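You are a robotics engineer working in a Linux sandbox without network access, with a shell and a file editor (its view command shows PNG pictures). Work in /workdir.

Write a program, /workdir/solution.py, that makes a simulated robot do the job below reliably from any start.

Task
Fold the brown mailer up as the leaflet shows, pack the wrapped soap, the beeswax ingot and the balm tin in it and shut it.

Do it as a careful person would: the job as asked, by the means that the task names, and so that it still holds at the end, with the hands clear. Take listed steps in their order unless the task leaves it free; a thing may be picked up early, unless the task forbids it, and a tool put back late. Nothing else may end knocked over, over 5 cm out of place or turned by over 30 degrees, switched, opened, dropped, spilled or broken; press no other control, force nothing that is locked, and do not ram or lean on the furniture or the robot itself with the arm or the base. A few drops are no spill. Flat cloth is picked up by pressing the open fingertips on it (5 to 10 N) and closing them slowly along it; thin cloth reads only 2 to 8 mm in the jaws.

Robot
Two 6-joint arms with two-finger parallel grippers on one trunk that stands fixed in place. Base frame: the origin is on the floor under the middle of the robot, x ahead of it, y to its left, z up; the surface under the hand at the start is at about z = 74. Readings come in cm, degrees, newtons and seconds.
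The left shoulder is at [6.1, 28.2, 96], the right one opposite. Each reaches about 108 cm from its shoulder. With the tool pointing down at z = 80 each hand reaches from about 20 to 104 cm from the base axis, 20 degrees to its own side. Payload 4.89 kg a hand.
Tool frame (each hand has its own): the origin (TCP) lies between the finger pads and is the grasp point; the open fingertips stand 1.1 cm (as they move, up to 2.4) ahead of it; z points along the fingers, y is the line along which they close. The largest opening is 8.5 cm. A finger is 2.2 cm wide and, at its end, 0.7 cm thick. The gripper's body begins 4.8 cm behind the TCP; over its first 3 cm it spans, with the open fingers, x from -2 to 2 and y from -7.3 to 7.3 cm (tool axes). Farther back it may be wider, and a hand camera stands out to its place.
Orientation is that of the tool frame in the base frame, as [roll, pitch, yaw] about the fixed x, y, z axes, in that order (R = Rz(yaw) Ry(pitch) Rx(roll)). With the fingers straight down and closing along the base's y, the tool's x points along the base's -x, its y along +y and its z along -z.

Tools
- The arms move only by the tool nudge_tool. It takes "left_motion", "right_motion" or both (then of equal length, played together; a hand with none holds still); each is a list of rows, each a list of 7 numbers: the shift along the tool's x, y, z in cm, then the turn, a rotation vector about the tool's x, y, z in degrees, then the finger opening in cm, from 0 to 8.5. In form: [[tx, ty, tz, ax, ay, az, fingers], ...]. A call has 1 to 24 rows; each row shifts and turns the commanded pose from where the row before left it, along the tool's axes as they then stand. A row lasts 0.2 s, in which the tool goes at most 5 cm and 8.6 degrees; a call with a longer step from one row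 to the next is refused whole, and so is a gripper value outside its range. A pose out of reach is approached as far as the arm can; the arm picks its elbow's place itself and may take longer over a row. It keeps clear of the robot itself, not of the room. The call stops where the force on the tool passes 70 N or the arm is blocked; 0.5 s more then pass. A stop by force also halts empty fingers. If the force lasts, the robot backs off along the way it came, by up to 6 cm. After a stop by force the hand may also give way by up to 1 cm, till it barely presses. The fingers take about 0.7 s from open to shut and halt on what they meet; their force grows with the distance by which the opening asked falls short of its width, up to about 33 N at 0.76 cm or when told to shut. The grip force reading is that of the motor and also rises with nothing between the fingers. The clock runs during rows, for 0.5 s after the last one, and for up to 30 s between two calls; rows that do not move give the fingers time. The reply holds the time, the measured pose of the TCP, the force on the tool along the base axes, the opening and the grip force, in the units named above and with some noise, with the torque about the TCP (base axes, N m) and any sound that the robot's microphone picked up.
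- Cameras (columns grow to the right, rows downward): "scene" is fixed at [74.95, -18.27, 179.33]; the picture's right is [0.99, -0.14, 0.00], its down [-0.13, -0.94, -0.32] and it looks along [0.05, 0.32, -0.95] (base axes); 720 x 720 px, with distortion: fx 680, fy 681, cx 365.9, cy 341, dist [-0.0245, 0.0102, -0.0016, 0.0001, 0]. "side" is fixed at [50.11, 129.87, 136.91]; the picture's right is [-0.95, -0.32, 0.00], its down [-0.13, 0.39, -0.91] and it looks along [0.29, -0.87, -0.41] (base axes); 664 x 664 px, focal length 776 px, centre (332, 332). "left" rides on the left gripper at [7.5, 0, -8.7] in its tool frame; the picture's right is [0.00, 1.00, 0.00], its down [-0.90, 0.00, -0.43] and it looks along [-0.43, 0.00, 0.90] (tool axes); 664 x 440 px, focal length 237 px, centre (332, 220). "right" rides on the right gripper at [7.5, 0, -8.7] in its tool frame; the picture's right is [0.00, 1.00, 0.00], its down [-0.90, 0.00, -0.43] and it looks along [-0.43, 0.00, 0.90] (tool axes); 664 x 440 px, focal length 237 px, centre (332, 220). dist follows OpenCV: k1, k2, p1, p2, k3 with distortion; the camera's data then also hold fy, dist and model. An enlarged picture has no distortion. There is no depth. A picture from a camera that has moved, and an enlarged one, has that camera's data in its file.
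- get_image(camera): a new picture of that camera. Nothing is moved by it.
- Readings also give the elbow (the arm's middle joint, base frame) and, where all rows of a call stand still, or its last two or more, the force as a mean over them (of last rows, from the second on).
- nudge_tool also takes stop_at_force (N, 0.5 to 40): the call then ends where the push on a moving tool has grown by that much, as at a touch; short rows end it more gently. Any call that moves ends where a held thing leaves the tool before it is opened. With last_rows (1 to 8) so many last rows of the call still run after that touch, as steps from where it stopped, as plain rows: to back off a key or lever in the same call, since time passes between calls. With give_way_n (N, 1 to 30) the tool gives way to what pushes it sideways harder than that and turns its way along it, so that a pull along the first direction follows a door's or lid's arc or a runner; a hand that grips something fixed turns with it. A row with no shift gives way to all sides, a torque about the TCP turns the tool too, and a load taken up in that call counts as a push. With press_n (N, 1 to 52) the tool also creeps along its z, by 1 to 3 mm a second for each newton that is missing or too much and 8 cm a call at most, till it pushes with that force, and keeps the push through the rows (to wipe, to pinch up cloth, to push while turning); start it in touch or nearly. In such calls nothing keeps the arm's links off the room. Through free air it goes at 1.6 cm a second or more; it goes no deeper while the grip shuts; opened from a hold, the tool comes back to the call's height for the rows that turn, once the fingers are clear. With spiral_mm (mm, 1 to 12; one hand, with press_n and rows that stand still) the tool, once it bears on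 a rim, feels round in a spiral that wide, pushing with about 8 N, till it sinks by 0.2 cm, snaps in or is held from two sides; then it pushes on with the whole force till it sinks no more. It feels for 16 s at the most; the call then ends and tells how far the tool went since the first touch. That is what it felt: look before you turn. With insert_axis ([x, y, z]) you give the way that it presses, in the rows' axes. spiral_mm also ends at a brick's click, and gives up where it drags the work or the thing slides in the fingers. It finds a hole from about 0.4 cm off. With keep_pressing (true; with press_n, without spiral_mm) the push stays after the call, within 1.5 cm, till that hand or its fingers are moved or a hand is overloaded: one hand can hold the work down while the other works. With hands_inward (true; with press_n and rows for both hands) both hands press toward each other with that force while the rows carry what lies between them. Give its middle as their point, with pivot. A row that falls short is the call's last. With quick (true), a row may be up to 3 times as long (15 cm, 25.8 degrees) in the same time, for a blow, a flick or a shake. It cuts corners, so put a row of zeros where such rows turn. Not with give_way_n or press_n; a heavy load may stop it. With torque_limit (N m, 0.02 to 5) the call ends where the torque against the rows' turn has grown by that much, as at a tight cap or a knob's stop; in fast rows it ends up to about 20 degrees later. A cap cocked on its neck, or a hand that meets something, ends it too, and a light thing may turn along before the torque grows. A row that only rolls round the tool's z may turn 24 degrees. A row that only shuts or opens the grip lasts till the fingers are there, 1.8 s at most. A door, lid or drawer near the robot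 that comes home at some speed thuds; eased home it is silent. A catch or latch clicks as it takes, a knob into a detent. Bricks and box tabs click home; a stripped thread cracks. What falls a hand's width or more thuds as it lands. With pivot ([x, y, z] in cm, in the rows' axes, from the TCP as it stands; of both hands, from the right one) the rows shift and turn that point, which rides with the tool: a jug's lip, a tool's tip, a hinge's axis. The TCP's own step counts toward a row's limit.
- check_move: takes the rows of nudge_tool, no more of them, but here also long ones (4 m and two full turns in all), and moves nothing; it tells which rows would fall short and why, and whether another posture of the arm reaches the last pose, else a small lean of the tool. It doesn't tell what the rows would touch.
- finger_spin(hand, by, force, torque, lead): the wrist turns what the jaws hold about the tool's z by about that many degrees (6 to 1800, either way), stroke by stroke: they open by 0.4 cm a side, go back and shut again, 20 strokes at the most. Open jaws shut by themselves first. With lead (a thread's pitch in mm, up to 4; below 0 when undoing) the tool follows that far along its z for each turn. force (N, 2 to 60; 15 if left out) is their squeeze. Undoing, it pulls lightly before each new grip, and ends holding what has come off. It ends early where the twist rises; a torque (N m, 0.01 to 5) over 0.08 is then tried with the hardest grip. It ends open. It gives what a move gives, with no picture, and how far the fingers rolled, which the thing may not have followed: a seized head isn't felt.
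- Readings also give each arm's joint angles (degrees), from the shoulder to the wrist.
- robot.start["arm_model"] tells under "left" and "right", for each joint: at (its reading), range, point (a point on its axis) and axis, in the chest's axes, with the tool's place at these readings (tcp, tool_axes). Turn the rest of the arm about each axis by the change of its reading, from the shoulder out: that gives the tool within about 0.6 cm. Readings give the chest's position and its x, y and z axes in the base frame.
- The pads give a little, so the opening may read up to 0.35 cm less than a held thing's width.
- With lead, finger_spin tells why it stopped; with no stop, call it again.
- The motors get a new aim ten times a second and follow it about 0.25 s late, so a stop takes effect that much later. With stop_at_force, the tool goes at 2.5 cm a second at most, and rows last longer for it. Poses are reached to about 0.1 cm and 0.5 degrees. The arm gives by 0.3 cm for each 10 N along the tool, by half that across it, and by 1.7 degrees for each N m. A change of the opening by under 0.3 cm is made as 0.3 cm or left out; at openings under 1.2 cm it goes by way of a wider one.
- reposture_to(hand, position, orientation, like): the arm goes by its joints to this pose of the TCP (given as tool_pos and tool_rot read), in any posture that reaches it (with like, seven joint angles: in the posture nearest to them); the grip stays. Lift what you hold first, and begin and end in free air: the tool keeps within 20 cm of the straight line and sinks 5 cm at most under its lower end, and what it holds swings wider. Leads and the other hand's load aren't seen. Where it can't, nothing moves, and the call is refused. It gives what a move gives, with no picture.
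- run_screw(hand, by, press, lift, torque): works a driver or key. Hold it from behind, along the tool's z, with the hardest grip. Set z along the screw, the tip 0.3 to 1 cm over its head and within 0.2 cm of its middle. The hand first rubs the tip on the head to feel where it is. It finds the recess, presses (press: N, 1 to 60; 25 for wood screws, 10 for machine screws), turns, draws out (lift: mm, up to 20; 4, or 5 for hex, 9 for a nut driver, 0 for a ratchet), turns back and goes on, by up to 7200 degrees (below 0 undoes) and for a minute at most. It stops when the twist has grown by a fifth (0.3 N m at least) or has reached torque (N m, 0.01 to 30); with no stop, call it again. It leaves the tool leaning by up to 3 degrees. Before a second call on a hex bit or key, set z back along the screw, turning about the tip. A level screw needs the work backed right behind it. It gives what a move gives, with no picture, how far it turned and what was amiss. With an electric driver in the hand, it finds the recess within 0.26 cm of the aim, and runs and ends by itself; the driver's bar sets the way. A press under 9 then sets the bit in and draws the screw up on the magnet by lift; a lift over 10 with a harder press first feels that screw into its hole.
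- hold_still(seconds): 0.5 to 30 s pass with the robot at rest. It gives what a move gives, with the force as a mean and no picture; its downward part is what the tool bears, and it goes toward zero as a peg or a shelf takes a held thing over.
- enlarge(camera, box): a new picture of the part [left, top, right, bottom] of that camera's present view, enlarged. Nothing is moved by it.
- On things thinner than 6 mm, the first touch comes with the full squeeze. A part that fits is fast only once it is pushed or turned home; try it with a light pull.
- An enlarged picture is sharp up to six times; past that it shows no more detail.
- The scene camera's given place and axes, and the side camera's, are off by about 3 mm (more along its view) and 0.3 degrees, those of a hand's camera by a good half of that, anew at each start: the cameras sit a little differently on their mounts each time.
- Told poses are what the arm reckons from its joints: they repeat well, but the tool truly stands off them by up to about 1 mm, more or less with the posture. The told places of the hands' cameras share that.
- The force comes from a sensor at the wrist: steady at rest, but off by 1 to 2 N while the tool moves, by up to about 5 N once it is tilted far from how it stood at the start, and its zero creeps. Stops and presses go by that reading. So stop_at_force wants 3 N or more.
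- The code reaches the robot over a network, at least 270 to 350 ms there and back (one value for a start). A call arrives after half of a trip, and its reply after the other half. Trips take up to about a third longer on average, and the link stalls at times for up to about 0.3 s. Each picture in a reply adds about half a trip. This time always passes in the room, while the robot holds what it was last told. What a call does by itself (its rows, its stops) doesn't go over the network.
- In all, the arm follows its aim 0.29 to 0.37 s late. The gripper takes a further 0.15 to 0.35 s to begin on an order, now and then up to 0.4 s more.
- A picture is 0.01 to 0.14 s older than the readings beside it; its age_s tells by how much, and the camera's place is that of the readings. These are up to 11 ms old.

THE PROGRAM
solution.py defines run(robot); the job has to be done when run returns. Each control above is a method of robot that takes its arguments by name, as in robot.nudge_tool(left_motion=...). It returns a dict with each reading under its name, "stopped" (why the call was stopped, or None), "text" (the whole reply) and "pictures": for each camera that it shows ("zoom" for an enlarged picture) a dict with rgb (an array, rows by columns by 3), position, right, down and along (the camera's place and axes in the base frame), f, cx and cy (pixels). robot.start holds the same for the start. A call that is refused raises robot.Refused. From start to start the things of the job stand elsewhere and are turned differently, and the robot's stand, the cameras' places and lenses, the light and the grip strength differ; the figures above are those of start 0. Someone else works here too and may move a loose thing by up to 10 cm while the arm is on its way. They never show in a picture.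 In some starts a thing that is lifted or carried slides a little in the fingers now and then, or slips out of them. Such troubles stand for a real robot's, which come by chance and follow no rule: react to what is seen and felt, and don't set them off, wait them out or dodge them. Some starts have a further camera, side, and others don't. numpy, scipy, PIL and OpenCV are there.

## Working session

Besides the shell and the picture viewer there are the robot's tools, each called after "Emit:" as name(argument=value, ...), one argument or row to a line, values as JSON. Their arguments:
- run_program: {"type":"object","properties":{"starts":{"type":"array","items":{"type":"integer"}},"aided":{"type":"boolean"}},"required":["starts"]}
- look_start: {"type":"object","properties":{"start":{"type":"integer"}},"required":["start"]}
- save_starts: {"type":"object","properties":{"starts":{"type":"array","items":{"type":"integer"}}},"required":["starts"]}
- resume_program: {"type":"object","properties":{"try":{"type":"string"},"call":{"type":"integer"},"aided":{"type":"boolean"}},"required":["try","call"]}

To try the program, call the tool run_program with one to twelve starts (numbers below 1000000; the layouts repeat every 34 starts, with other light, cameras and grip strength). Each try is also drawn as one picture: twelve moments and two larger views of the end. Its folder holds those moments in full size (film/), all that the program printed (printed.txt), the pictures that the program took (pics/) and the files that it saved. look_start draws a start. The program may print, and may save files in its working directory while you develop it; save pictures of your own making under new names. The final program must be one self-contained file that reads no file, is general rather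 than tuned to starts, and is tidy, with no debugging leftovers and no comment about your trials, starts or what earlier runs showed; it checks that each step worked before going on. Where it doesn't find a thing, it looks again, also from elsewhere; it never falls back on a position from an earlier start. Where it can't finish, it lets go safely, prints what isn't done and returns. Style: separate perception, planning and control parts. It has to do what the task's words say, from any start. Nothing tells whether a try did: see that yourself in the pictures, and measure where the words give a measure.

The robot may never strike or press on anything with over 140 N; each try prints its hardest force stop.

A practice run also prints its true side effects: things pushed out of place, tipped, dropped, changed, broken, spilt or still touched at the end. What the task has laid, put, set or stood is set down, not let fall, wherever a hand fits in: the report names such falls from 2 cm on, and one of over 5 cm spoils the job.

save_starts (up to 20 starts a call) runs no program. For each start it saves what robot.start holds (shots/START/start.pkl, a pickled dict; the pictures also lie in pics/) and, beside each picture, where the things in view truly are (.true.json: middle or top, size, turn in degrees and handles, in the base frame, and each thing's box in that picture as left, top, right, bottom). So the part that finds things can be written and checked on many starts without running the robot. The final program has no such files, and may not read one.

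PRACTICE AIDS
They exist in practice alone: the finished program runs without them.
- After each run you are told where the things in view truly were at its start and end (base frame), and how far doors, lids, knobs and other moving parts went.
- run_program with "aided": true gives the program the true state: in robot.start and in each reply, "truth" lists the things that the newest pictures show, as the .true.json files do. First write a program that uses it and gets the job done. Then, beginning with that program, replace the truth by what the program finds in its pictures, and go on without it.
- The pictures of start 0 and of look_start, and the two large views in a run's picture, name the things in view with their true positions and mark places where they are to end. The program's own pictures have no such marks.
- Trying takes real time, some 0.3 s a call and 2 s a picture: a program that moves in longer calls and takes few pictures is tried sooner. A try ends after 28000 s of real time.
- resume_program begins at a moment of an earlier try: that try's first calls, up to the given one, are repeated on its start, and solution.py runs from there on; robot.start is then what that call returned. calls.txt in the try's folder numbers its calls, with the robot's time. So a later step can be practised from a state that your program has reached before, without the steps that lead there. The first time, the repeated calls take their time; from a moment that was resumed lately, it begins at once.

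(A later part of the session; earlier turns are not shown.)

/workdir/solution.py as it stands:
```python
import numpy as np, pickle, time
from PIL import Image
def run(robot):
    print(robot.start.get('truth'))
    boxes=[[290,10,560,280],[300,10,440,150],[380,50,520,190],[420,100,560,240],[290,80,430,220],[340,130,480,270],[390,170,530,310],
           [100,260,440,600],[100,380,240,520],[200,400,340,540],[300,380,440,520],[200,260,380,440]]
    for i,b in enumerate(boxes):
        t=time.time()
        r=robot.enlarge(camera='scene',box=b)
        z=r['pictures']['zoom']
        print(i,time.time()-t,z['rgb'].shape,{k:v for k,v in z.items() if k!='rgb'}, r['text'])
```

View /workdir/pics/ortho.png

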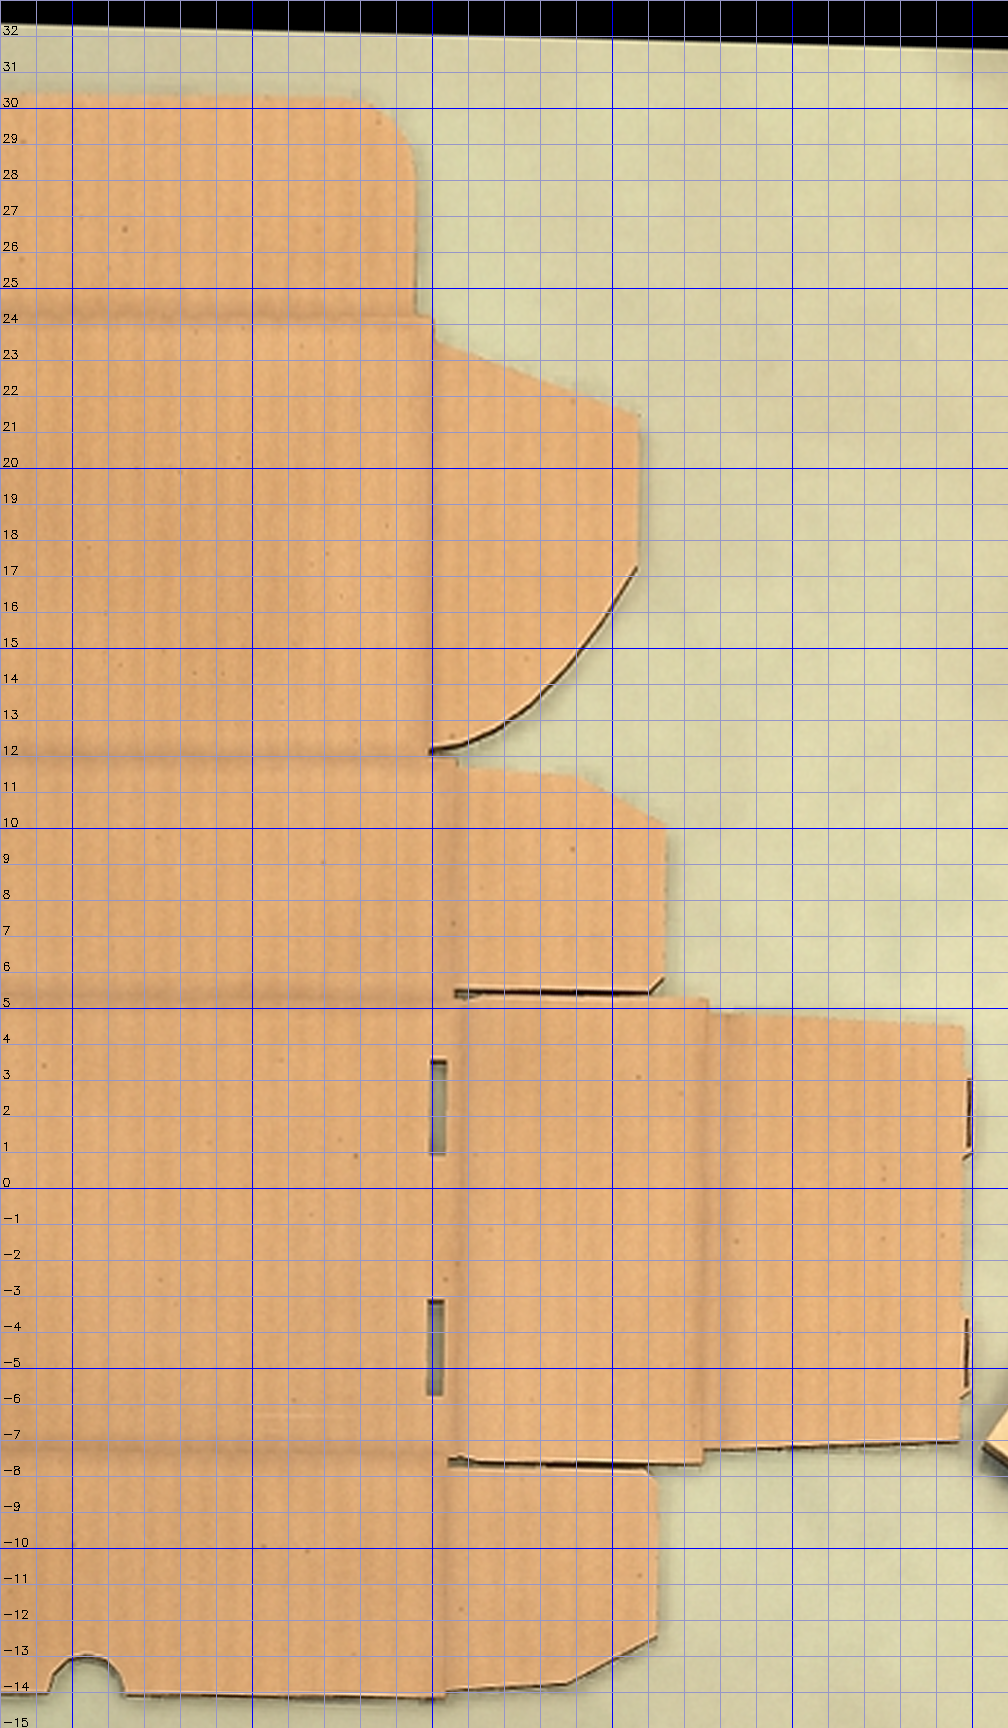

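```bash
mkdir -p /workdir/dev; cd /workdir/dev; cat > xlib.py <<'EOF'
import numpy as np, time, json
from scipy.spatial.transform import Rotation as Rot
np.set_printoptions(precision=2, suppress=True, linewidth=200)
def unit(v):
    v=np.asarray(v,float); return v/np.linalg.norm(v)
def rot(axis,deg): return Rot.from_rotvec(unit(axis)*np.radians(deg)).as_matrix()
def axes(z,y):
    z=unit(z); y=np.asarray(y,float); y=unit(y-z*(y@z)); return np.column_stack([np.cross(y,z),y,z])
def tip(g):
    y=3.7-(8.54-g)/2
    return 1.1+np.sqrt(5.749**2-y*y)-4.4
class X:
    def __init__(s,robot):
        s.r=robot; s.last=robot.start; s.T={}; s.cmd={}; s.n=0
        for h in ('left','right'): s.sync(h); s.cmd[h][2]=min(8.5,max(0,s.last[h+'_finger_gap']))
        s.note(robot.start)
    def meas(s,h):
        return np.array(s.last[h+'_tool_pos'],float),Rot.from_euler('xyz',s.last[h+'_tool_rot'],degrees=True).as_matrix()
    def sync(s,h):
        p,R=s.meas(h); g=s.cmd[h][2] if h in s.cmd else 8.5
        s.cmd[h]=[p,R,g]
    def note(s,r):
        s.fresh={}
        for t in r.get('truth') or []:
            s.T[t['name']]=t; s.fresh[t['name']]=t
    def F(s,h): return np.array(s.last[h+'_contact_force'])
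    def frame(s):
        m=s.T['brown mailer']; s.o=np.array([m['centre'][0],m['centre'][1],74.0]); s.B=rot([0,0,1],m['yaw'])
    def W(s,p): return s.o+s.B@np.asarray(p,float)
    def L(s,p): return s.B.T@(np.asarray(p,float)-s.o)
    def pose(s,tp,R,g=0.0,off=(0,0,0)):
        """tool pose whose fingertip point (offset off in tool axes) is at tp; blank frame"""
        Rw=s.B@R
        return [s.W(tp)-Rw@(np.array(off,float)+[0,0,tip(g)]),Rw,g]
    def look(s,cam='scene',box=None,tag=''):
        r=s.r.get_image(camera=cam) if box is None else s.r.enlarge(camera=cam,box=[int(b) for b in box])
        s.n+=1; s.note(r); 
        a={k[13:]:v['now'] for k,v in s.fresh.items() if 'now' in v}
        m=s.fresh.get('brown mailer')
        print(f'[{s.n}] LOOK {tag} t={s.last["clock"]}',m and (m['centre'],m['yaw'],m['tilt']),{k:v for k,v in a.items() if abs(v)>0.5},flush=True)
        return r
    def zoom(s,cam,P,size,tag=''):
        c=s.cams[cam]; d=np.asarray(P)-c['position']; z=d@c['along']
        x=c['f']*(d@c['right'])/z+c['cx']; y=c['f']*(d@c['down'])/z+c['cy']; r=c['f']*size/z/2
        H,Wd=c['shape']; x=np.clip(x,r,Wd-r); y=np.clip(y,r,H-r)
        return s.look(cam,[x-r,y-r,x+r,y+r],tag)
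    def getcams(s):
        s.cams={}
        for k in ('scene','side'):
            c=(s.r.start.get('pictures') or {}).get(k) or s.r.get_image(camera=k)['pictures'][k]
            s.cams[k]=dict(c,shape=c['rgb'].shape[:2])
    def go(s,left=None,right=None,v=4.0,w=8.0,tag='',quiet=False,**kw):
        paths={h:p for h,p in (('left',left),('right',right)) if p is not None}
        n=max(len(p) for p in paths.values())
        seq={h:[] for h in paths}; cur={h:s.cmd[h] for h in paths}
        for i in range(n):
            tg={h:paths[h][min(i,len(paths[h])-1)] for h in paths}
            k=1
            for h in paths:
                k=max(k,int(np.ceil(np.linalg.norm(tg[h][0]-cur[h][0])/v-1e-6)),int(np.ceil(np.degrees(Rot.from_matrix(cur[h][1].T@tg[h][1]).magnitude())/w-1e-6)))
            for h in paths:
                rv=Rot.from_matrix(cur[h][1].T@tg[h][1]).as_rotvec()
                for j in range(1,k+1):
                    f=j/k
                    seq[h].append([cur[h][0]+(tg[h][0]-cur[h][0])*f,cur[h][1]@Rot.from_rotvec(rv*f).as_matrix(),cur[h][2]+(tg[h][2]-cur[h][2])*f])
            cur=tg
        N=len(next(iter(seq.values())))
        for a in range(0,N,24):
            args={}
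            for h in paths:
                rows=[]; c=s.cmd[h]
                for q in seq[h][a:a+24]:
                    rows.append([float(x) for x in list(c[1].T@(q[0]-c[0]))+list(np.degrees(Rot.from_matrix(c[1].T@q[1]).as_rotvec()))+[q[2]]]); c=q
                args[h+'_motion']=rows; s.cmd[h]=list(c)
            t=time.time()
            r=s.r.nudge_tool(**args,**kw); s.last=r; s.n+=1
            if r.get('truth'): s.note(r)
            if not quiet:
                o=f'[{s.n}] {tag} t={r["clock"]} rt={time.time()-t:.1f} stop={r["stopped"]}'
                for h in paths:
                    p,R=s.meas(h)
                    o+=f' | {h[0]} tip={s.L(p+R[:,2]*tip(r[h+"_finger_gap"]))} err={s.B.T@(p-s.cmd[h][0])} {np.degrees(Rot.from_matrix(R.T@s.cmd[h][1]).magnitude()):.1f}d F={s.B.T@s.F(h)} g={r[h+"_finger_gap"]}'
                extra=[l for l in r['text'].split('\n') if not l.startswith(('left_','right_','clock','chest'))]
                print(o,extra,flush=True)
            if r['stopped'] or 'press_n' in kw:
                for h in paths: s.sync(h)
                if r['stopped']: return r
        return r
EOF
cat > e1.py <<'EOF'
def run(robot):
    x=X(robot); x.getcams(); x.frame()
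    # left hand holds the base, leaning to the left
    RL=axes([np.sin(np.radians(30)),0,-np.cos(np.radians(30))],[1,0,0])
    RL=rot([0,1,0],-30)@axes([0,0,-1],[1,0,0])
    RR=axes([0,0,-1],[1,0,0])
    x.go(left=[x.pose([-5,0,15],RL,0)],right=[x.pose([26,0,15],RR,0)],tag='up')
    print(x.last['text'],x.last['pictures'].keys())
    x.go(left=[x.pose([-5,0,2],RL,0)],right=[x.pose([26,0,1.5],RR,0)],tag='near')
    x.go(left=[x.pose([-5,0,-0.5],RL,0)],v=0.15,stop_at_force=5,tag='touch')
    x.go(right=[x.pose([26,0,-0.5],RR,0)],v=0.15,stop_at_force=4,tag='touch table')
    z=x.L(x.cmd['right'][0])[2]-tip(0)
    x.go(right=[x.pose([26,0,z+1],RR,0)],tag='lift')
    x.go(right=[x.pose([22,0,z+1],RR,0)],tag='over')
    x.go(right=[x.pose([22,0,-0.5],RR,0)],v=0.15,stop_at_force=4,tag='touch card')
    x.go(right=[x.pose([22,0,z+1],RR,0),x.pose([26,0,z+1],RR,0),x.pose([26,0,z+0.05],RR,0)],v=1,tag='back')
    x.go(left=[x.cmd['left']]*4,press_n=12,keep_pressing=True,tag='press')
    x.zoom('side',x.W([20,0,3]),20)
    for u in (25.4,25.2,25.0,24.8):
        x.go(right=[x.pose([u,0,z+0.05],RR,0)],tag=f'in {u}')
    for k in (1,2,3):
        w=0.7*k
        x.go(right=[x.pose([24.8-0.25*k,0,z+0.05+w],RR,0)],v=0.2,tag=f'raise {w}')
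        x.zoom('side',x.W([18,0,3]),25)
    x.go(right=[x.pose([27,0,z+2.2],RR,0)],v=0.5,tag='away')
    x.zoom('side',x.W([18,0,3]),25)
    x.look('right')
    x.look('side')
EOF
cat xlib.py e1.py > ../solution.py
```

```text
(no output)
```

Emit:
run_program(
  starts=[33],
  aided=true,
)

```text
start 33: the program ran to its end; ended at 38 s after 24 calls; force stops 0; side effects: order box is still touched; picture: runs/004_start33/film.png
truly, at the start (base frame, cm): brown mailer middle [73.3, 28.8, 74.1], turned -97.0 degrees; wrapped soap middle [89.6, -13.8, 75.8], turned -15.0 degrees; brown mailer inside top [73.7, 28.8, 74.3], turned -97.0 degrees; beeswax ingot middle [87.5, -21.7, 75.7], turned -15.0 degrees; balm tin middle [85.5, -29.7, 75.7], turned -15.0 degrees; brown mailer front wall middle [63.6, 30.0, 74.1], turned to 0.0 degrees (shut 90.0, open 0.0); brown mailer right front ear middle [62.2, 17.2, 74.1], turned to -0.0 degrees (shut 90.0, open 0.0); brown mailer right outer wall middle [71.7, 15.2, 74.1], turned to 0.0 degrees (shut 90.0, open 0.0); brown mailer right wall top middle [71.3, 11.5, 74.1], turned to 0.0 degrees (shut 90.0, open 0.0); brown mailer back wall middle [83.0, 27.7, 74.1], turned to -0.0 degrees (shut 90.0, open 0.0); brown mailer right inner wall middle [70.8, 7.8, 74.1], turned to 0.0 degrees (shut 90.0, open 0.0); brown mailer left front ear middle [65.2, 42.8, 74.1], turned to -0.0 degrees (shut 90.0, open 0.0); brown mailer right back ear middle [81.4, 14.9, 74.1], turned to 0.0 degrees (shut 90.0, open 0.0); brown mailer left outer wall middle [74.9, 42.5, 74.1], turned to 0.0 degrees (shut 90.0, open 0.0); brown mailer left wall top middle [75.3, 46.2, 74.1], turned to 0.0 degrees (shut 90.0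, open 0.0); brown mailer left back ear middle [84.4, 40.5, 74.1], turned to 0.0 degrees (shut 90.0, open 0.0)
truly, at the end (base frame, cm): brown mailer middle [73.3, 28.8, 74.1], turned -97.0 degrees; wrapped soap middle [89.6, -13.8, 75.8], turned -15.0 degrees; brown mailer inside top [73.7, 28.7, 74.3], turned -97.0 degrees; beeswax ingot middle [87.5, -21.7, 75.7], turned -15.0 degrees; balm tin middle [85.5, -29.7, 75.7], turned -15.0 degrees; brown mailer right inner wall middle [70.9, 7.8, 74.2], turned to 0.0 degrees (shut 90.0, open 0.0); brown mailer left outer wall middle [74.9, 42.4, 74.1], turned to 0.0 degrees (shut 90.0, open 0.0); brown mailer right wall top middle [71.3, 11.4, 74.2], turned to -0.0 degrees (shut 90.0, open 0.0); brown mailer left wall top middle [75.3, 46.1, 74.2], turned to -0.0 degrees (shut 90.0, open 0.0); brown mailer back wall middle [83.1, 27.6, 74.1], turned to 0.0 degrees (shut 90.0, open 0.0); brown mailer front wall middle [63.6, 29.9, 74.2], turned to 0.0 degrees (shut 90.0, open 0.0); brown mailer left back ear middle [84.4, 40.4, 74.1], turned to 0.0 degrees (shut 90.0, open 0.0); brown mailer left front ear middle [65.2, 42.7, 74.2], turned to 0.0 degrees (shut 90.0, open 0.0); brown mailer right outer wall middle [71.7, 15.1, 74.2], turned to 0.0 degrees (shut 90.0, open 0.0); brown mailer left inner wall middle [75.8, 49.8, 74.2], turned to -0.0 degrees (shut 90.0, open 0.0); brown mailer right front ear middle [62.2, 17.1, 74.2], turned to -0.0 degrees (shut 90.0, open 0.0)
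truly, parts that move: brown mailer front wall turns from 90 (shut) to 0 (open) degrees: 0 at the start, 0 to 0 on the way, 0 at the end; brown mailer right front ear turns from 90 (shut) to 0 (open) degrees: -0 at the start, -0 to -0 on the way, -0 at the end; brown mailer right outer wall turns from 90 (shut) to 0 (open) degrees: 0 at the start, 0 to 0 on the way, 0 at the end; brown mailer right wall top turns from 90 (shut) to 0 (open) degrees: 0 at the start, 0 to 0 on the way, -0 at the end; brown mailer back wall turns from 90 (shut) to 0 (open) degrees: -0 at the start, -0 to -0 on the way, 0 at the end; brown mailer right inner wall turns from 90 (shut) to 0 (open) degrees: 0 at the start, 0 to 0 on the way, 0 at the end; brown mailer left front ear turns from 90 (shut) to 0 (open) degrees: -0 at the start, -0 to -0 on the way, 0 at the end; brown mailer right back ear turns from 90 (shut) to 0 (open) degrees: 0 at the start, 0 to 0 on the way, -0 at the end
=0.0 ["right joints allow a turn about the tool's z of: [320.0, -30.0]", "stopped in row 8 (right hand): the force on the tool changed by as much as was asked; the commanded pose now lies on the row's line, as far along as the tool got"]
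[8] back t=21.1 rt=5.1 stop=None | r tip=[26.06  0.07 -0.06] err=[ 0.07  0.06 -0.02] 0.5d F=[-0.17 -0.22  0.5 ] g=0.0 ["right joints allow a turn about the tool's z of: [320.0, -20.0]"]
[9] press t=22.8 rt=3.4 stop=None | l tip=[-4.92  0.02  0.36] err=[ 0.06  0.02 -0.1 ] 0.2d F=[-4.88 -1.3  10.9 ] g=0.0 ["left joints allow a turn about the tool's z of: [330.0, -20.0]"]
[10] LOOK  t=22.8 ([73.3, 28.8, 74.1], -97.0, 0) {}
[11] in 25.4 t=24.4 rt=3.1 stop=None | r tip=[25.41  0.02 -0.04] err=[0.02 0.01 0.  ] 0.4d F=[-0.1  -0.01 -0.1 ] g=0.0 ["right joints allow a turn about the tool's z of: [320.0, -20.0]"]
[12] in 25.2 t=25.5 rt=2.4 stop=None | r tip=[25.3   0.02 -0.02] err=[0.11 0.   0.02] 0.4d F=[-0.29 -0.14  0.1 ] g=0.0 ["right joints allow a turn about the tool's z of: [320.0, -20.0]"]
[13] in 25.0 t=26.7 rt=2.5 stop=None | r tip=[25.02  0.03  0.02] err=[0.02 0.02 0.06] 0.4d F=[ 1.38 -0.54 -0.4 ] g=0.0 ["right joints allow a turn about the tool's z of: [320.0, -20.0]"]
[14] in 24.8 t=27.8 rt=2.3 stop=None | r tip=[24.83  0.09  0.16] err=[0.04 0.08 0.2 ] 0.5d F=[ 2.01 -0.76  2.9 ] g=0.0 ["right joints allow a turn about the tool's z of: [320.0, -20.0]"]
[15] raise 0.7 t=29.5 rt=4.7 stop=None | r tip=[24.63 -0.02  0.66] err=[ 0.09 -0.03  0.  ] 0.4d F=[-0.1  -0.01 -0.5 ] g=0.0 ["right joints allow a turn about the tool's z of: [320.0, -20.0]"]
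[16] LOOK  t=29.5 ([73.3, 28.8, 74.1], -97.0, 0) {}
[17] raise 1.4 t=31.7 rt=5.2 stop=None | r tip=[24.33  0.    1.39] err=[ 0.04 -0.01  0.03] 0.5d F=[-0.69 -0.09 -0.3 ] g=0.0 ["right joints allow a turn about the tool's z of: [320.0, -20.0]"]
[18] LOOK  t=31.7 ([73.3, 28.8, 74.1], -97.0, 0) {}
[19] raise 2.0999999999999996 t=33.9 rt=5.1 stop=None | r tip=[24.08 -0.01  2.  ] err=[ 0.03 -0.03 -0.06] 0.4d F=[ 0.24 -0.27 -0.6 ] g=0.0 ["right joints allow a turn about the tool's z of: [320.0, -20.0]"]
[20] LOOK  t=33.9 ([73.3, 28.8, 74.1], -97.0, 0) {}
[21] away t=36.5 rt=6.6 stop=None | r tip=[27.08  0.03  2.1 ] err=[ 0.09  0.01 -0.01] 0.5d F=[-0.5  -0.06  0.1 ] g=0.0 ["right joints allow a turn about the tool's z of: [320.0, -20.0]"]
[22] LOOK  t=36.5 ([73.3, 28.8, 74.1], -97.0, 0) {}
[23] LOOK  t=36.5 ([73.3, 28.8, 74.1], -97.0, 0) {}
[24] LOOK  t=36.5 ([73.3, 28.8, 74.1], -97.0, 0) {}
```

```bash
cd /workdir; head -40 runs/004_start33/printed.txt | cut -c1-330; ls runs/004_start33/pics; cat > mont.py <<'EOF'
import sys,glob
from PIL import Image,ImageDraw
def mont(files,out='pics/m.png',cols=4,w=400):
    ims=[Image.open(f).convert('RGB') for f in files]
    cols=min(cols,len(ims)); rows=(len(ims)+cols-1)//cols
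    h=max(int(i.height*w/i.width) for i in ims)
    W=Image.new('RGB',(cols*w,rows*h))
    for k,(i,f) in enumerate(zip(ims,files)):
        i=i.resize((w,int(i.height*w/i.width)),Image.LANCZOS); ImageDraw.Draw(i).text((3,3),f.split('/')[-1][:-4],fill=(255,0,0))
        W.paste(i,((k%cols)*w,(k//cols)*h))
    W.save(out)
if __name__=='__main__':
    run=sorted(glob.glob(f'runs/{sys.argv[1]}*'))[-1]
    fs=[f for f in sorted(glob.glob(run+'/pics/*.png')) if '/000_' not in f]
    sel=sys.argv[2] if len(sys.argv)>2 else ':'
    if ':' in sel: fs=eval(f'fs[{sel}]')
    else: fs=[fs[int(i)] for i in sel.split(',')]
    print(run,[f.split('/')[-1][:-4] for f in fs])
    mont(fs,cols=int(sys.argv[3]) if len(sys.argv)>3 else 4,w=int(sys.argv[4]) if len(sys.argv)>4 else 400)
EOF
python3 mont.py 004 : 3 500
```

```text
[1] up t=5.2 rt=7.3 stop=None | l tip=[-5.01  0.02 15.  ] err=[-0.02  0.02 -0.01] 0.1d F=[-1.43  0.13 -0.5 ] g=0.0 | r tip=[25.94  0.01 15.08] err=[-0.07  0.01  0.08] 0.2d F=[ 0.53 -0.24 -0.2 ] g=0.0 ["left joints allow a turn about the tool's z of: [330.0, -20.0]", "right joints allow a turn about the tool's z of: [320.0, -20.0
clock: 5.2
left_tool_pos: [74.08, 34.98, 91.09]
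left_tool_rot: [149.9, -0.1, -7.0]
left_contact_force: [0.3, 1.4, -0.5]
left_ft_torque: [-0.2, 0.05, -0.02]
left_finger_gap: 0.0
left_gripper_force: 24.2
left_joint angles: [-15.2, 33.5, 0.0, 82.7, 103.9, 62.3, 154.7]
left_elbow: [28.81, 47.48, 131.43]
right_tool_pos: [70.15, 3.06, 91.5]
right_tool_rot: [179.8, 0.1, -7.1]
right_contact_force: [-0.3, -0.5, -0.2]
right_ft_torque: [0.06, -0.05, 0.01]
right_finger_gap: 0.0
right_gripper_force: 24.2
right_joint angles: [25.3, 44.2, 0.0, 61.7, 105.7, 90.2, -147.6]
right_elbow: [32.51, -28.68, 126.51]
left joints allow a turn about the tool's z of: [330.0, -20.0]
right joints allow a turn about the tool's z of: [320.0, -20.0]
chest position: [0.0, -0.02, 96.0]
chest axes: [[1.0, 0.0001, 0.0], [-0.0001, 1.0, 0.0], [0.0, 0.0, 1.0]] dict_keys([])
[2] near t=7.0 rt=3.6 stop=None | l tip=[-5.    0.04  2.  ] err=[-0.01  0.04 -0.01] 0.2d F=[-0.16  0.48 -0.4 ] g=0.0 | r tip=[25.95  0.03  1.55] err=[-0.06  0.03  0.05] 0.3d F=[-0.32  0.16  0.2 ] g=0.0 ["left joints allow a turn about the tool's z of: [330.0, -20.0]", "right joints allow a turn about the tool's z of: [320.0, -20
[3] touch t=10.6 rt=5.8 stop=stopped in row 14 (left hand): the force on the tool changed by as much as was asked; the commanded pose now lies on the row's line, as far along as the tool got | l tip=[-4.97  0.    0.47] err=[ 0.02 -0.    0.96] 0.2d F=[-0.24  0.27  1.6 ] g=0.0 ["left joints allow a turn about the tool's z of: [330
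[4] touch table t=14.2 rt=9.3 stop=stopped in row 14 (right hand): the force on the tool changed by as much as was asked; the commanded pose now lies on the row's line, as far along as the tool got | r tip=[25.93  0.04 -0.09] err=[-0.08  0.05  0.41] 0.3d F=[-0.37 -0.25  1.1 ] g=0.0 ["right joints allow a turn about the tool's z 
[5] lift t=15.4 rt=3.0 stop=None | r tip=[26.01 -0.06  0.89] err=[ 0.   -0.05 -0.02] 0.3d F=[-0.36 -0.35 -0.4 ] g=0.0 ["right joints allow a turn about the tool's z of: [320.0, -20.0]"]
[6] over t=16.5 rt=2.8 stop=None | r tip=[22.02 -0.06  0.93] err=[ 0.01 -0.06  0.02] 0.4d F=[-0.31  0.06 -0.2 ] g=0.0 ["right joints allow a turn about the tool's z of: [320.0, -30.0]"]
[7] touch card t=19.0 rt=6.3 stop=stopped in row 8 (right hand): the force on the tool changed by as much as was asked; the commanded pose now lies on the row's line, as far along as the tool got | r tip=[22.   -0.05  0.2 ] err=[-0.01 -0.05  0.7 ] 0.3d F=[-0.25 -0.43  1.  ] g=0.0 ["right joints allow a turn about the tool's z of
[8] back t=21.1 rt=5.1 stop=None | r tip=[26.06  0.07 -0.06] err=[ 0.07  0.06 -0.02] 0.5d F=[-0.17 -0.22  0.5 ] g=0.0 ["right joints allow a turn about the tool's z of: [320.0, -20.0]"]
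[9] press t=22.8 rt=3.4 stop=None | l tip=[-4.92  0.02  0.36] err=[ 0.06  0.02 -0.1 ] 0.2d F=[-4.88 -1.3  10.9 ] g=0.0 ["left joints allow a turn about the tool's z of: [330.0, -20.0]"]
[10] LOOK  t=22.8 ([73.3, 28.8, 74.1], -97.0, 0) {}
[11] in 25.4 t=24.4 rt=3.1 stop=None | r tip=[25.41  0.02 -0.04] err=[0.02 0.01 0.  ] 0.4d F=[-0.1  -0.01 -0.1 ] g=0.0 ["right joints allow a turn about the tool's z of: [320.0, -20.0]"]
[12] in 25.2 t=25.5 rt=2.4 stop=None | r tip=[25.3   0.02 -0.02] err=[0.11 0.   0.02] 0.4d F=[-0.29 -0.14  0.1 ] g=0.0 ["right joints allow a turn about the tool's z of: [320.0, -20.0]"]
[13] in 25.0 t=26.7 rt=2.5 stop=None | r tip=[25.02  0.03  0.02] err=[0.02 0.02 0.06] 0.4d F=[ 1.38 -0.54 -0.4 ] g=0.0 ["right joints allow a turn about the tool's z of: [320.0, -20.0]"]
[14] in 24.8 t=27.8 rt=2.3 stop=None | r tip=[24.83  0.09  0.16] err=[0.04 0.08 0.2 ] 0.5d F=[ 2.01 -0.76  2.9 ] g=0.0 ["right joints allow a turn about the tool's z of: [320.0, -20.0]"]
[15] raise 0.7 t=29.5 rt=4.7 stop=None | r tip=[24.63 -0.02  0.66] err=[ 0.09 -0.03  0.  ] 0.4d F=[-0.1  -0.01 -0.5 ] g=0.0 ["right joints allow a turn about the tool's z of: [320.0, -20.0]"]
[16] LOOK  t=29.5 ([73.3, 28.8, 74.1], -97.0, 0) {}
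[17] raise 1.4 t=31.7 rt=5.2 stop=None | r tip=[24.33  0.    1.39] err=[ 0.04 -0.01  0.03] 0.5d F=[-0.69 -0.09 -0.3 ] g=0.0 ["right joints allow a turn about the tool's z of: [320.0, -20.0]"]
[18] LOOK  t=31.7 ([73.3, 28.8, 74.1], -97.0, 0) {}
[19] raise 2.0999999999999996 t=33.9 rt=5.1 stop=None | r tip=[24.08 -0.01  2.  ] err=[ 0.03 -0.03 -0.06] 0.4d F=[ 0.24 -0.27 -0.6 ] g=0.0 ["right joints allow a turn about the tool's z of: [320.0, -20.0]"]
000_left.json
000_left.png
000_right.json
000_right.png
000_scene.json
000_scene.png
000_side.json
000_side.png
014_zoom.json
014_zoom.png
021_zoom.json
021_zoom.png
023_zoom.json
023_zoom.png
025_zoom.json
025_zoom.png
028_zoom.json
028_zoom.png
029_right.json
029_right.png
030_side.json
030_side.png
runs/004_start33 ['014_zoom', '021_zoom', '023_zoom', '025_zoom', '028_zoom', '029_right', '030_side']
```

View /workdir/pics/m.png

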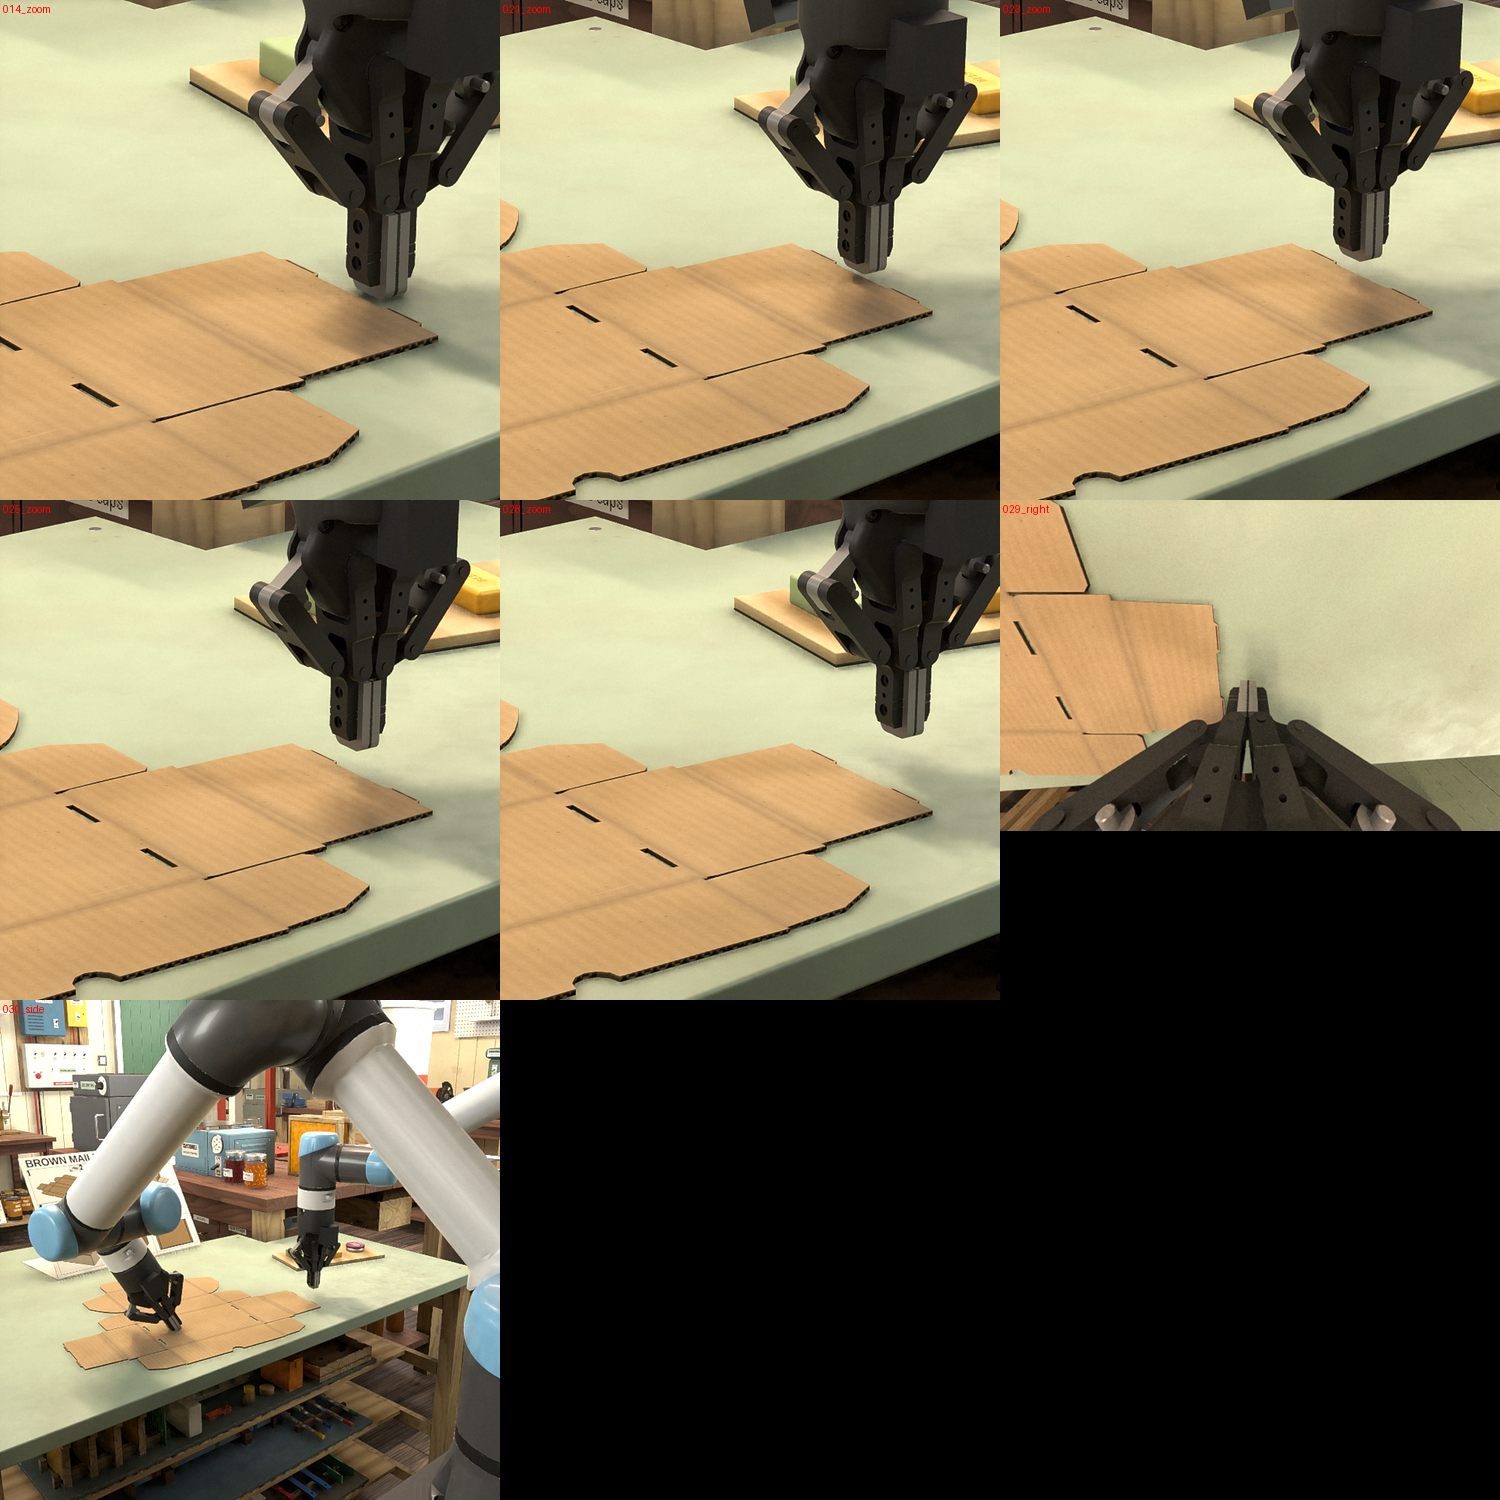

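```bash
cd /workdir/dev; python3 - <<'EOF'
s=open('xlib.py').read()
s=s.replace("""if not l.startswith(('left_','right_','clock','chest'))]""","""if not l.startswith(('left_','right_','clock','chest','stopped')) and 'joints allow' not in l]""")
s=s.replace("""stop={r["stopped"]}'""","""stop={(r["stopped"] or "")[:70]}'""")
open('xlib.py','w').write(s)
EOF
cat > e2.py <<'EOF'
def S(a): return np.sin(np.radians(a))
def C(a): return np.cos(np.radians(a))
def run(robot):
    x=X(robot); x.getcams(); x.frame()
    RL=rot([0,1,0],-25)@axes([0,0,-1],[0,1,0])
    D=axes([0,0,-1],[-1,0,0])
    x.go(left=[x.pose([-6,0,12],RL,0)],right=[x.pose([27,-8,10],D,0)],tag='up')
    # support function of the closed tip
    for ax,t in (([0,1,0],0),([0,1,0],15),([0,1,0],30),([0,1,0],45),([1,0,0],15),([1,0,0],30),([1,0,0],45)):
        R=rot(ax,t)@D
        x.go(right=[x.pose([28,-8,1.6],R,0)],quiet=True)
        x.go(right=[x.pose([28,-8,-0.5],R,0)],v=0.15,stop_at_force=4,tag=f'closed {ax} {t}')
    x.go(right=[x.pose([28,-8,4],D,0)],quiet=True)
    for t in (8,25,45):
        R=rot([0,1,0],t)@D
        x.go(right=[x.pose([29,-8,1.6],R,8.5,(0,-4.25,0))],quiet=True)
        x.go(right=[x.pose([29,-8,-0.5],R,8.5,(0,-4.25,0))],v=0.15,stop_at_force=4,tag=f'open {t}')
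        p,Rm=x.meas('right'); print('pad edge',x.L(p+Rm@[0,-x.last['right_finger_gap']/2,tip(8.5)]))
        if t==8: z0=x.L(p+Rm@[0,-x.last['right_finger_gap']/2,tip(8.5)])[2]
        x.zoom('side',x.W([29,-8,1]),12)
    RR=rot([1,0,0],8)@axes([0,0,-1],[0,-1,0]); off=(0,4.25,0)
    P=lambda v,w: x.pose([6,v,w],RR,8.5,off)
    x.go(right=[x.pose([28,-8,8],D,8.5),P(-14,6),P(-14,1)],tag='to front')
    x.go(left=[x.pose([-6,0,1.3],RL,0)],tag='near')
    x.go(left=[x.pose([-6,0,-0.5],RL,0)],v=0.15,stop_at_force=5,tag='touch')
    x.go(left=[x.cmd['left']]*4,press_n=12,keep_pressing=True,tag='press')
    x.go(right=[P(-14,z0+0.05)],v=0.5,tag='down')
    x.go(right=[P(-12.5,z0+0.05)],v=0.1,stop_at_force=3,tag='edge')
    p,Rm=x.meas('right'); e=x.L(p+Rm@[0,4.25,tip(8.5)]); print('edge at',e)
    Lr=-6.4-e[1]-0.08
    def arc(th):
        if th<=80:
            d=0.1+1.4*np.clip((th-15)/40,0,1)
            return P(-6.4-Lr*C(th)-0.15*S(th)+d*S(8),z0+0.15+Lr*S(th)-d)
        return P(-6.4-5.2*C(th)-0.15*S(th),0.15+5.2*S(th)-0.15*C(th))
    x.go(right=[arc(t) for t in (0,2,4,7,10,15,20)],tag='lift')
    x.zoom('side',x.W([3,-8,3]),25,'held 20')
    x.go(right=[arc(t) for t in (25,30,35,40,45)],tag='45')
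    x.zoom('side',x.W([3,-8,3]),25,'held 45')
    x.go(right=[P(-14.5,3),P(-14.5,0.5)],v=1,tag='release')
    x.zoom('side',x.W([3,-8,3]),25,'free')
    for top in (90,110,130,150):
        a=x.T['brown mailer front wall']['now']
        x.go(right=[arc(t) for t in np.arange(max(0,a-10),top+0.1,5)]+[arc(top)]*3,tag=f'to {top}')
        x.zoom('side',x.W([3,-8,3]),25,f'held {top}')
        x.go(right=[arc(t) for t in np.arange(top,59,-10)]+[P(-14.5,4)],v=2,tag='release')
        x.zoom('side',x.W([3,-8,3]),25,'free')
    r=robot.hold_still(seconds=10)
    x.zoom('side',x.W([3,-8,3]),25,'10 s later')
EOF
cat xlib.py e2.py > ../solution.py
```

```text
(no output)
```

Emit:
run_program(
  starts=[33],
  aided=true,
)

```text
start 33: the program ran to its end; ended at 134 s after 58 calls; force stops 0; side effects: order box is still touched; picture: runs/005_start33/film.png
truly, at the start (base frame, cm): brown mailer middle [73.3, 28.8, 74.1], turned -97.0 degrees; wrapped soap middle [89.6, -13.8, 75.8], turned -15.0 degrees; brown mailer inside top [73.7, 28.8, 74.3], turned -97.0 degrees; beeswax ingot middle [87.5, -21.7, 75.7], turned -15.0 degrees; balm tin middle [85.5, -29.7, 75.7], turned -15.0 degrees; brown mailer front wall middle [63.6, 30.0, 74.1], turned to 0.0 degrees (shut 90.0, open 0.0); brown mailer right front ear middle [62.2, 17.2, 74.1], turned to -0.0 degrees (shut 90.0, open 0.0); brown mailer right outer wall middle [71.7, 15.2, 74.1], turned to 0.0 degrees (shut 90.0, open 0.0); brown mailer right wall top middle [71.3, 11.5, 74.1], turned to 0.0 degrees (shut 90.0, open 0.0); brown mailer back wall middle [83.0, 27.7, 74.1], turned to -0.0 degrees (shut 90.0, open 0.0); brown mailer right inner wall middle [70.8, 7.8, 74.1], turned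 to 0.0 degrees (shut 90.0, open 0.0); brown mailer left front ear middle [65.2, 42.8, 74.1], turned to -0.0 degrees (shut 90.0, open 0.0); brown mailer right back ear middle [81.4, 14.9, 74.1], turned to 0.0 degrees (shut 90.0, open 0.0); brown mailer left outer wall middle [74.9, 42.5, 74.1], turned to 0.0 degrees (shut 90.0, open 0.0); brown mailer left wall top middle [75.3, 46.2, 74.1], turned to 0.0 degrees (shut 90.0, open 0.0); brown mailer left back ear middle [84.4, 40.5, 74.1], turned to 0.0 degrees (shut 90.0, open 0.0)
truly, at the end (base frame, cm): brown mailer middle [73.3, 28.8, 74.1], turned -97.0 degrees; wrapped soap middle [89.6, -13.8, 75.8], turned -15.0 degrees; brown mailer inside top [73.7, 28.8, 74.3], turned -97.0 degrees; beeswax ingot middle [87.5, -21.7, 75.7], turned -15.0 degrees; balm tin middle [85.5, -29.7, 75.7], turned -15.0 degrees; brown mailer left outer wall middle [74.9, 42.5, 74.1], turned to 0.0 degrees (shut 90.0, open 0.0); brown mailer front wall middle [63.6, 29.9, 74.1], turned to 0.0 degrees (shut 90.0, open 0.0); brown mailer right front ear middle [62.2, 17.1, 74.2], turned to -0.0 degrees (shut 90.0, open 0.0); brown mailer left wall top middle [75.4, 46.2, 74.2], turned to -0.0 degrees (shut 90.0, open 0.0); brown mailer left back ear middle [84.4, 40.5, 74.1], turned to 0.0 degrees (shut 90.0, open 0.0); brown mailer left front ear middle [65.2, 42.7, 74.2], turned to 0.0 degrees (shut 90.0, open 0.0); brown mailer back wall middle [83.1, 27.7, 74.1], turned to 0.0 degrees (shut 90.0, open 0.0); brown mailer right outer wall middle [71.7, 15.1, 74.1], turned to -0.0 degrees (shut 90.0, open 0.0); brown mailer left inner wall middle [75.8, 49.8, 74.2], turned to -0.0 degrees (shut 90.0, open 0.0); brown mailer right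 wall top middle [71.3, 11.4, 74.1], turned to -0.0 degrees (shut 90.0, open 0.0); brown mailer right inner wall middle [70.9, 7.8, 74.1], turned to -0.0 degrees (shut 90.0, open 0.0)
truly, parts that move: brown mailer front wall turns from 90 (shut) to 0 (open) degrees: 0 at the start, 0 to 0 on the way, 0 at the end; brown mailer right front ear turns from 90 (shut) to 0 (open) degrees: -0 at the start, -0 to -0 on the way, -0 at the end; brown mailer right outer wall turns from 90 (shut) to 0 (open) degrees: 0 at the start, 0 to 0 on the way, -0 at the end; brown mailer right wall top turns from 90 (shut) to 0 (open) degrees: 0 at the start, 0 to 0 on the way, -0 at the end; brown mailer back wall turns from 90 (shut) to 0 (open) degrees: -0 at the start, -0 to -0 on the way, 0 at the end; brown mailer right inner wall turns from 90 (shut) to 0 (open) degrees: 0 at the start, 0 to 0 on the way, -0 at the end; brown mailer left front ear turns from 90 (shut) to 0 (open) degrees: -0 at the start, -0 to -0 on the way, 0 at the end; brown mailer right back ear turns from 90 (shut) to 0 (open) degrees: 0 at the start, 0 to 0 on the way, -0 at the end
-0.05 -0.1   0.21] 0.2d F=[-0.69 -1.8   1.2 ] g=8.51 []
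edge at [  5.93 -12.61   0.27]
[32] lift t=72.3 rt=9.4 stop= | r tip=[ 5.99 -7.97  2.73] err=[-0.   -0.01  0.16] 0.2d F=[-0.76 -0.4  -0.3 ] g=8.51 []
[33] LOOK held 20 t=72.3 ([73.3, 28.8, 74.1], -97.0, 0) {}
[34] 45 t=74.7 rt=7.7 stop= | r tip=[ 5.98 -6.55  4.08] err=[-0.02 -0.09  0.15] 0.2d F=[-0.52  0.14 -0.1 ] g=8.51 []
[35] LOOK held 45 t=74.7 ([73.3, 28.8, 74.1], -97.0, 0) {}
[36] release t=77.5 rt=8.8 stop= | r tip=[  5.98 -10.36   1.25] err=[-0.01 -0.07  0.15] 0.2d F=[ 0.11 -0.09  0.3 ] g=8.51 []
[37] LOOK free t=77.5 ([73.3, 28.8, 74.1], -97.0, 0) {}
[38] to 90 t=83.3 rt=15.4 stop= | r tip=[ 6.01 -2.43  6.08] err=[ 0.01 -0.09  0.13] 0.2d F=[-0.47 -1.07  0.3 ] g=8.51 []
[39] LOOK held 90 t=83.3 ([73.3, 28.8, 74.1], -97.0, 0) {}
[40] release t=86.1 rt=6.8 stop= | r tip=[  6.03 -10.39   4.72] err=[ 0.03 -0.1   0.12] 0.3d F=[0.27 0.24 0.4 ] g=8.51 []
[41] LOOK free t=86.1 ([73.3, 28.8, 74.1], -97.0, 0) {}
[42] to 110 t=92.3 rt=13.1 stop= | r tip=[ 6.01 -0.66  5.86] err=[ 0.01 -0.1   0.17] 0.2d F=[-0.   -0.81  0.1 ] g=8.51 []
[43] to 110 t=93.8 rt=4.5 stop= | r tip=[ 6.   -0.66  5.87] err=[ 0.   -0.11  0.18] 0.2d F=[-0.09 -0.92  0.2 ] g=8.51 []
[44] LOOK held 110 t=93.8 ([73.3, 28.8, 74.1], -97.0, 0) {}
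[45] release t=97.0 rt=7.1 stop= | r tip=[  6.01 -10.4    4.68] err=[ 0.01 -0.11  0.08] 0.3d F=[ 0.03  0.61 -0.3 ] g=8.51 []
[46] LOOK free t=97.0 ([73.3, 28.8, 74.1], -97.0, 0) {}
[47] to 130 t=103.2 rt=16.0 stop= | r tip=[ 5.98 -0.64  5.83] err=[-0.02 -0.09  0.14] 0.2d F=[-0.41  0.05  0.7 ] g=8.51 []
[48] to 130 t=105.5 rt=6.7 stop= | r tip=[5.96 0.9  4.95] err=[-0.04 -0.14  0.12] 0.2d F=[-0.07 -0.21  0.6 ] g=8.51 []
[49] LOOK held 130 t=105.5 ([73.3, 28.8, 74.1], -97.0, 0) {}
[50] release t=109.1 rt=7.9 stop= | r tip=[  6.07 -10.38   4.73] err=[ 0.07 -0.09  0.13] 0.3d F=[-0.05 -0.41  0.8 ] g=8.51 []
[51] LOOK free t=109.1 ([73.3, 28.8, 74.1], -97.0, 0) {}
[52] to 150 t=115.3 rt=14.2 stop= | r tip=[ 6.   -0.69  5.88] err=[ 0.01 -0.13  0.19] 0.2d F=[-0.56 -0.37  0.1 ] g=8.51 []
[53] to 150 t=118.4 rt=7.8 stop= | r tip=[5.94 2.12 3.65] err=[-0.05 -0.12  0.17] 0.2d F=[-0.15 -0.42  0.9 ] g=8.51 []
[54] LOOK held 150 t=118.4 ([73.3, 28.8, 74.1], -97.0, 0) {}
[55] release t=122.4 rt=10.3 stop= | r tip=[  5.99 -10.39   4.76] err=[-0.01 -0.1   0.16] 0.3d F=[-0.1  -0.01  0.6 ] g=8.51 []
[56] LOOK free t=122.4 ([73.3, 28.8, 74.1], -97.0, 0) {}
[57] LOOK 10 s later t=122.4 ([73.3, 28.8, 74.1], -97.0, 0) {}
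```

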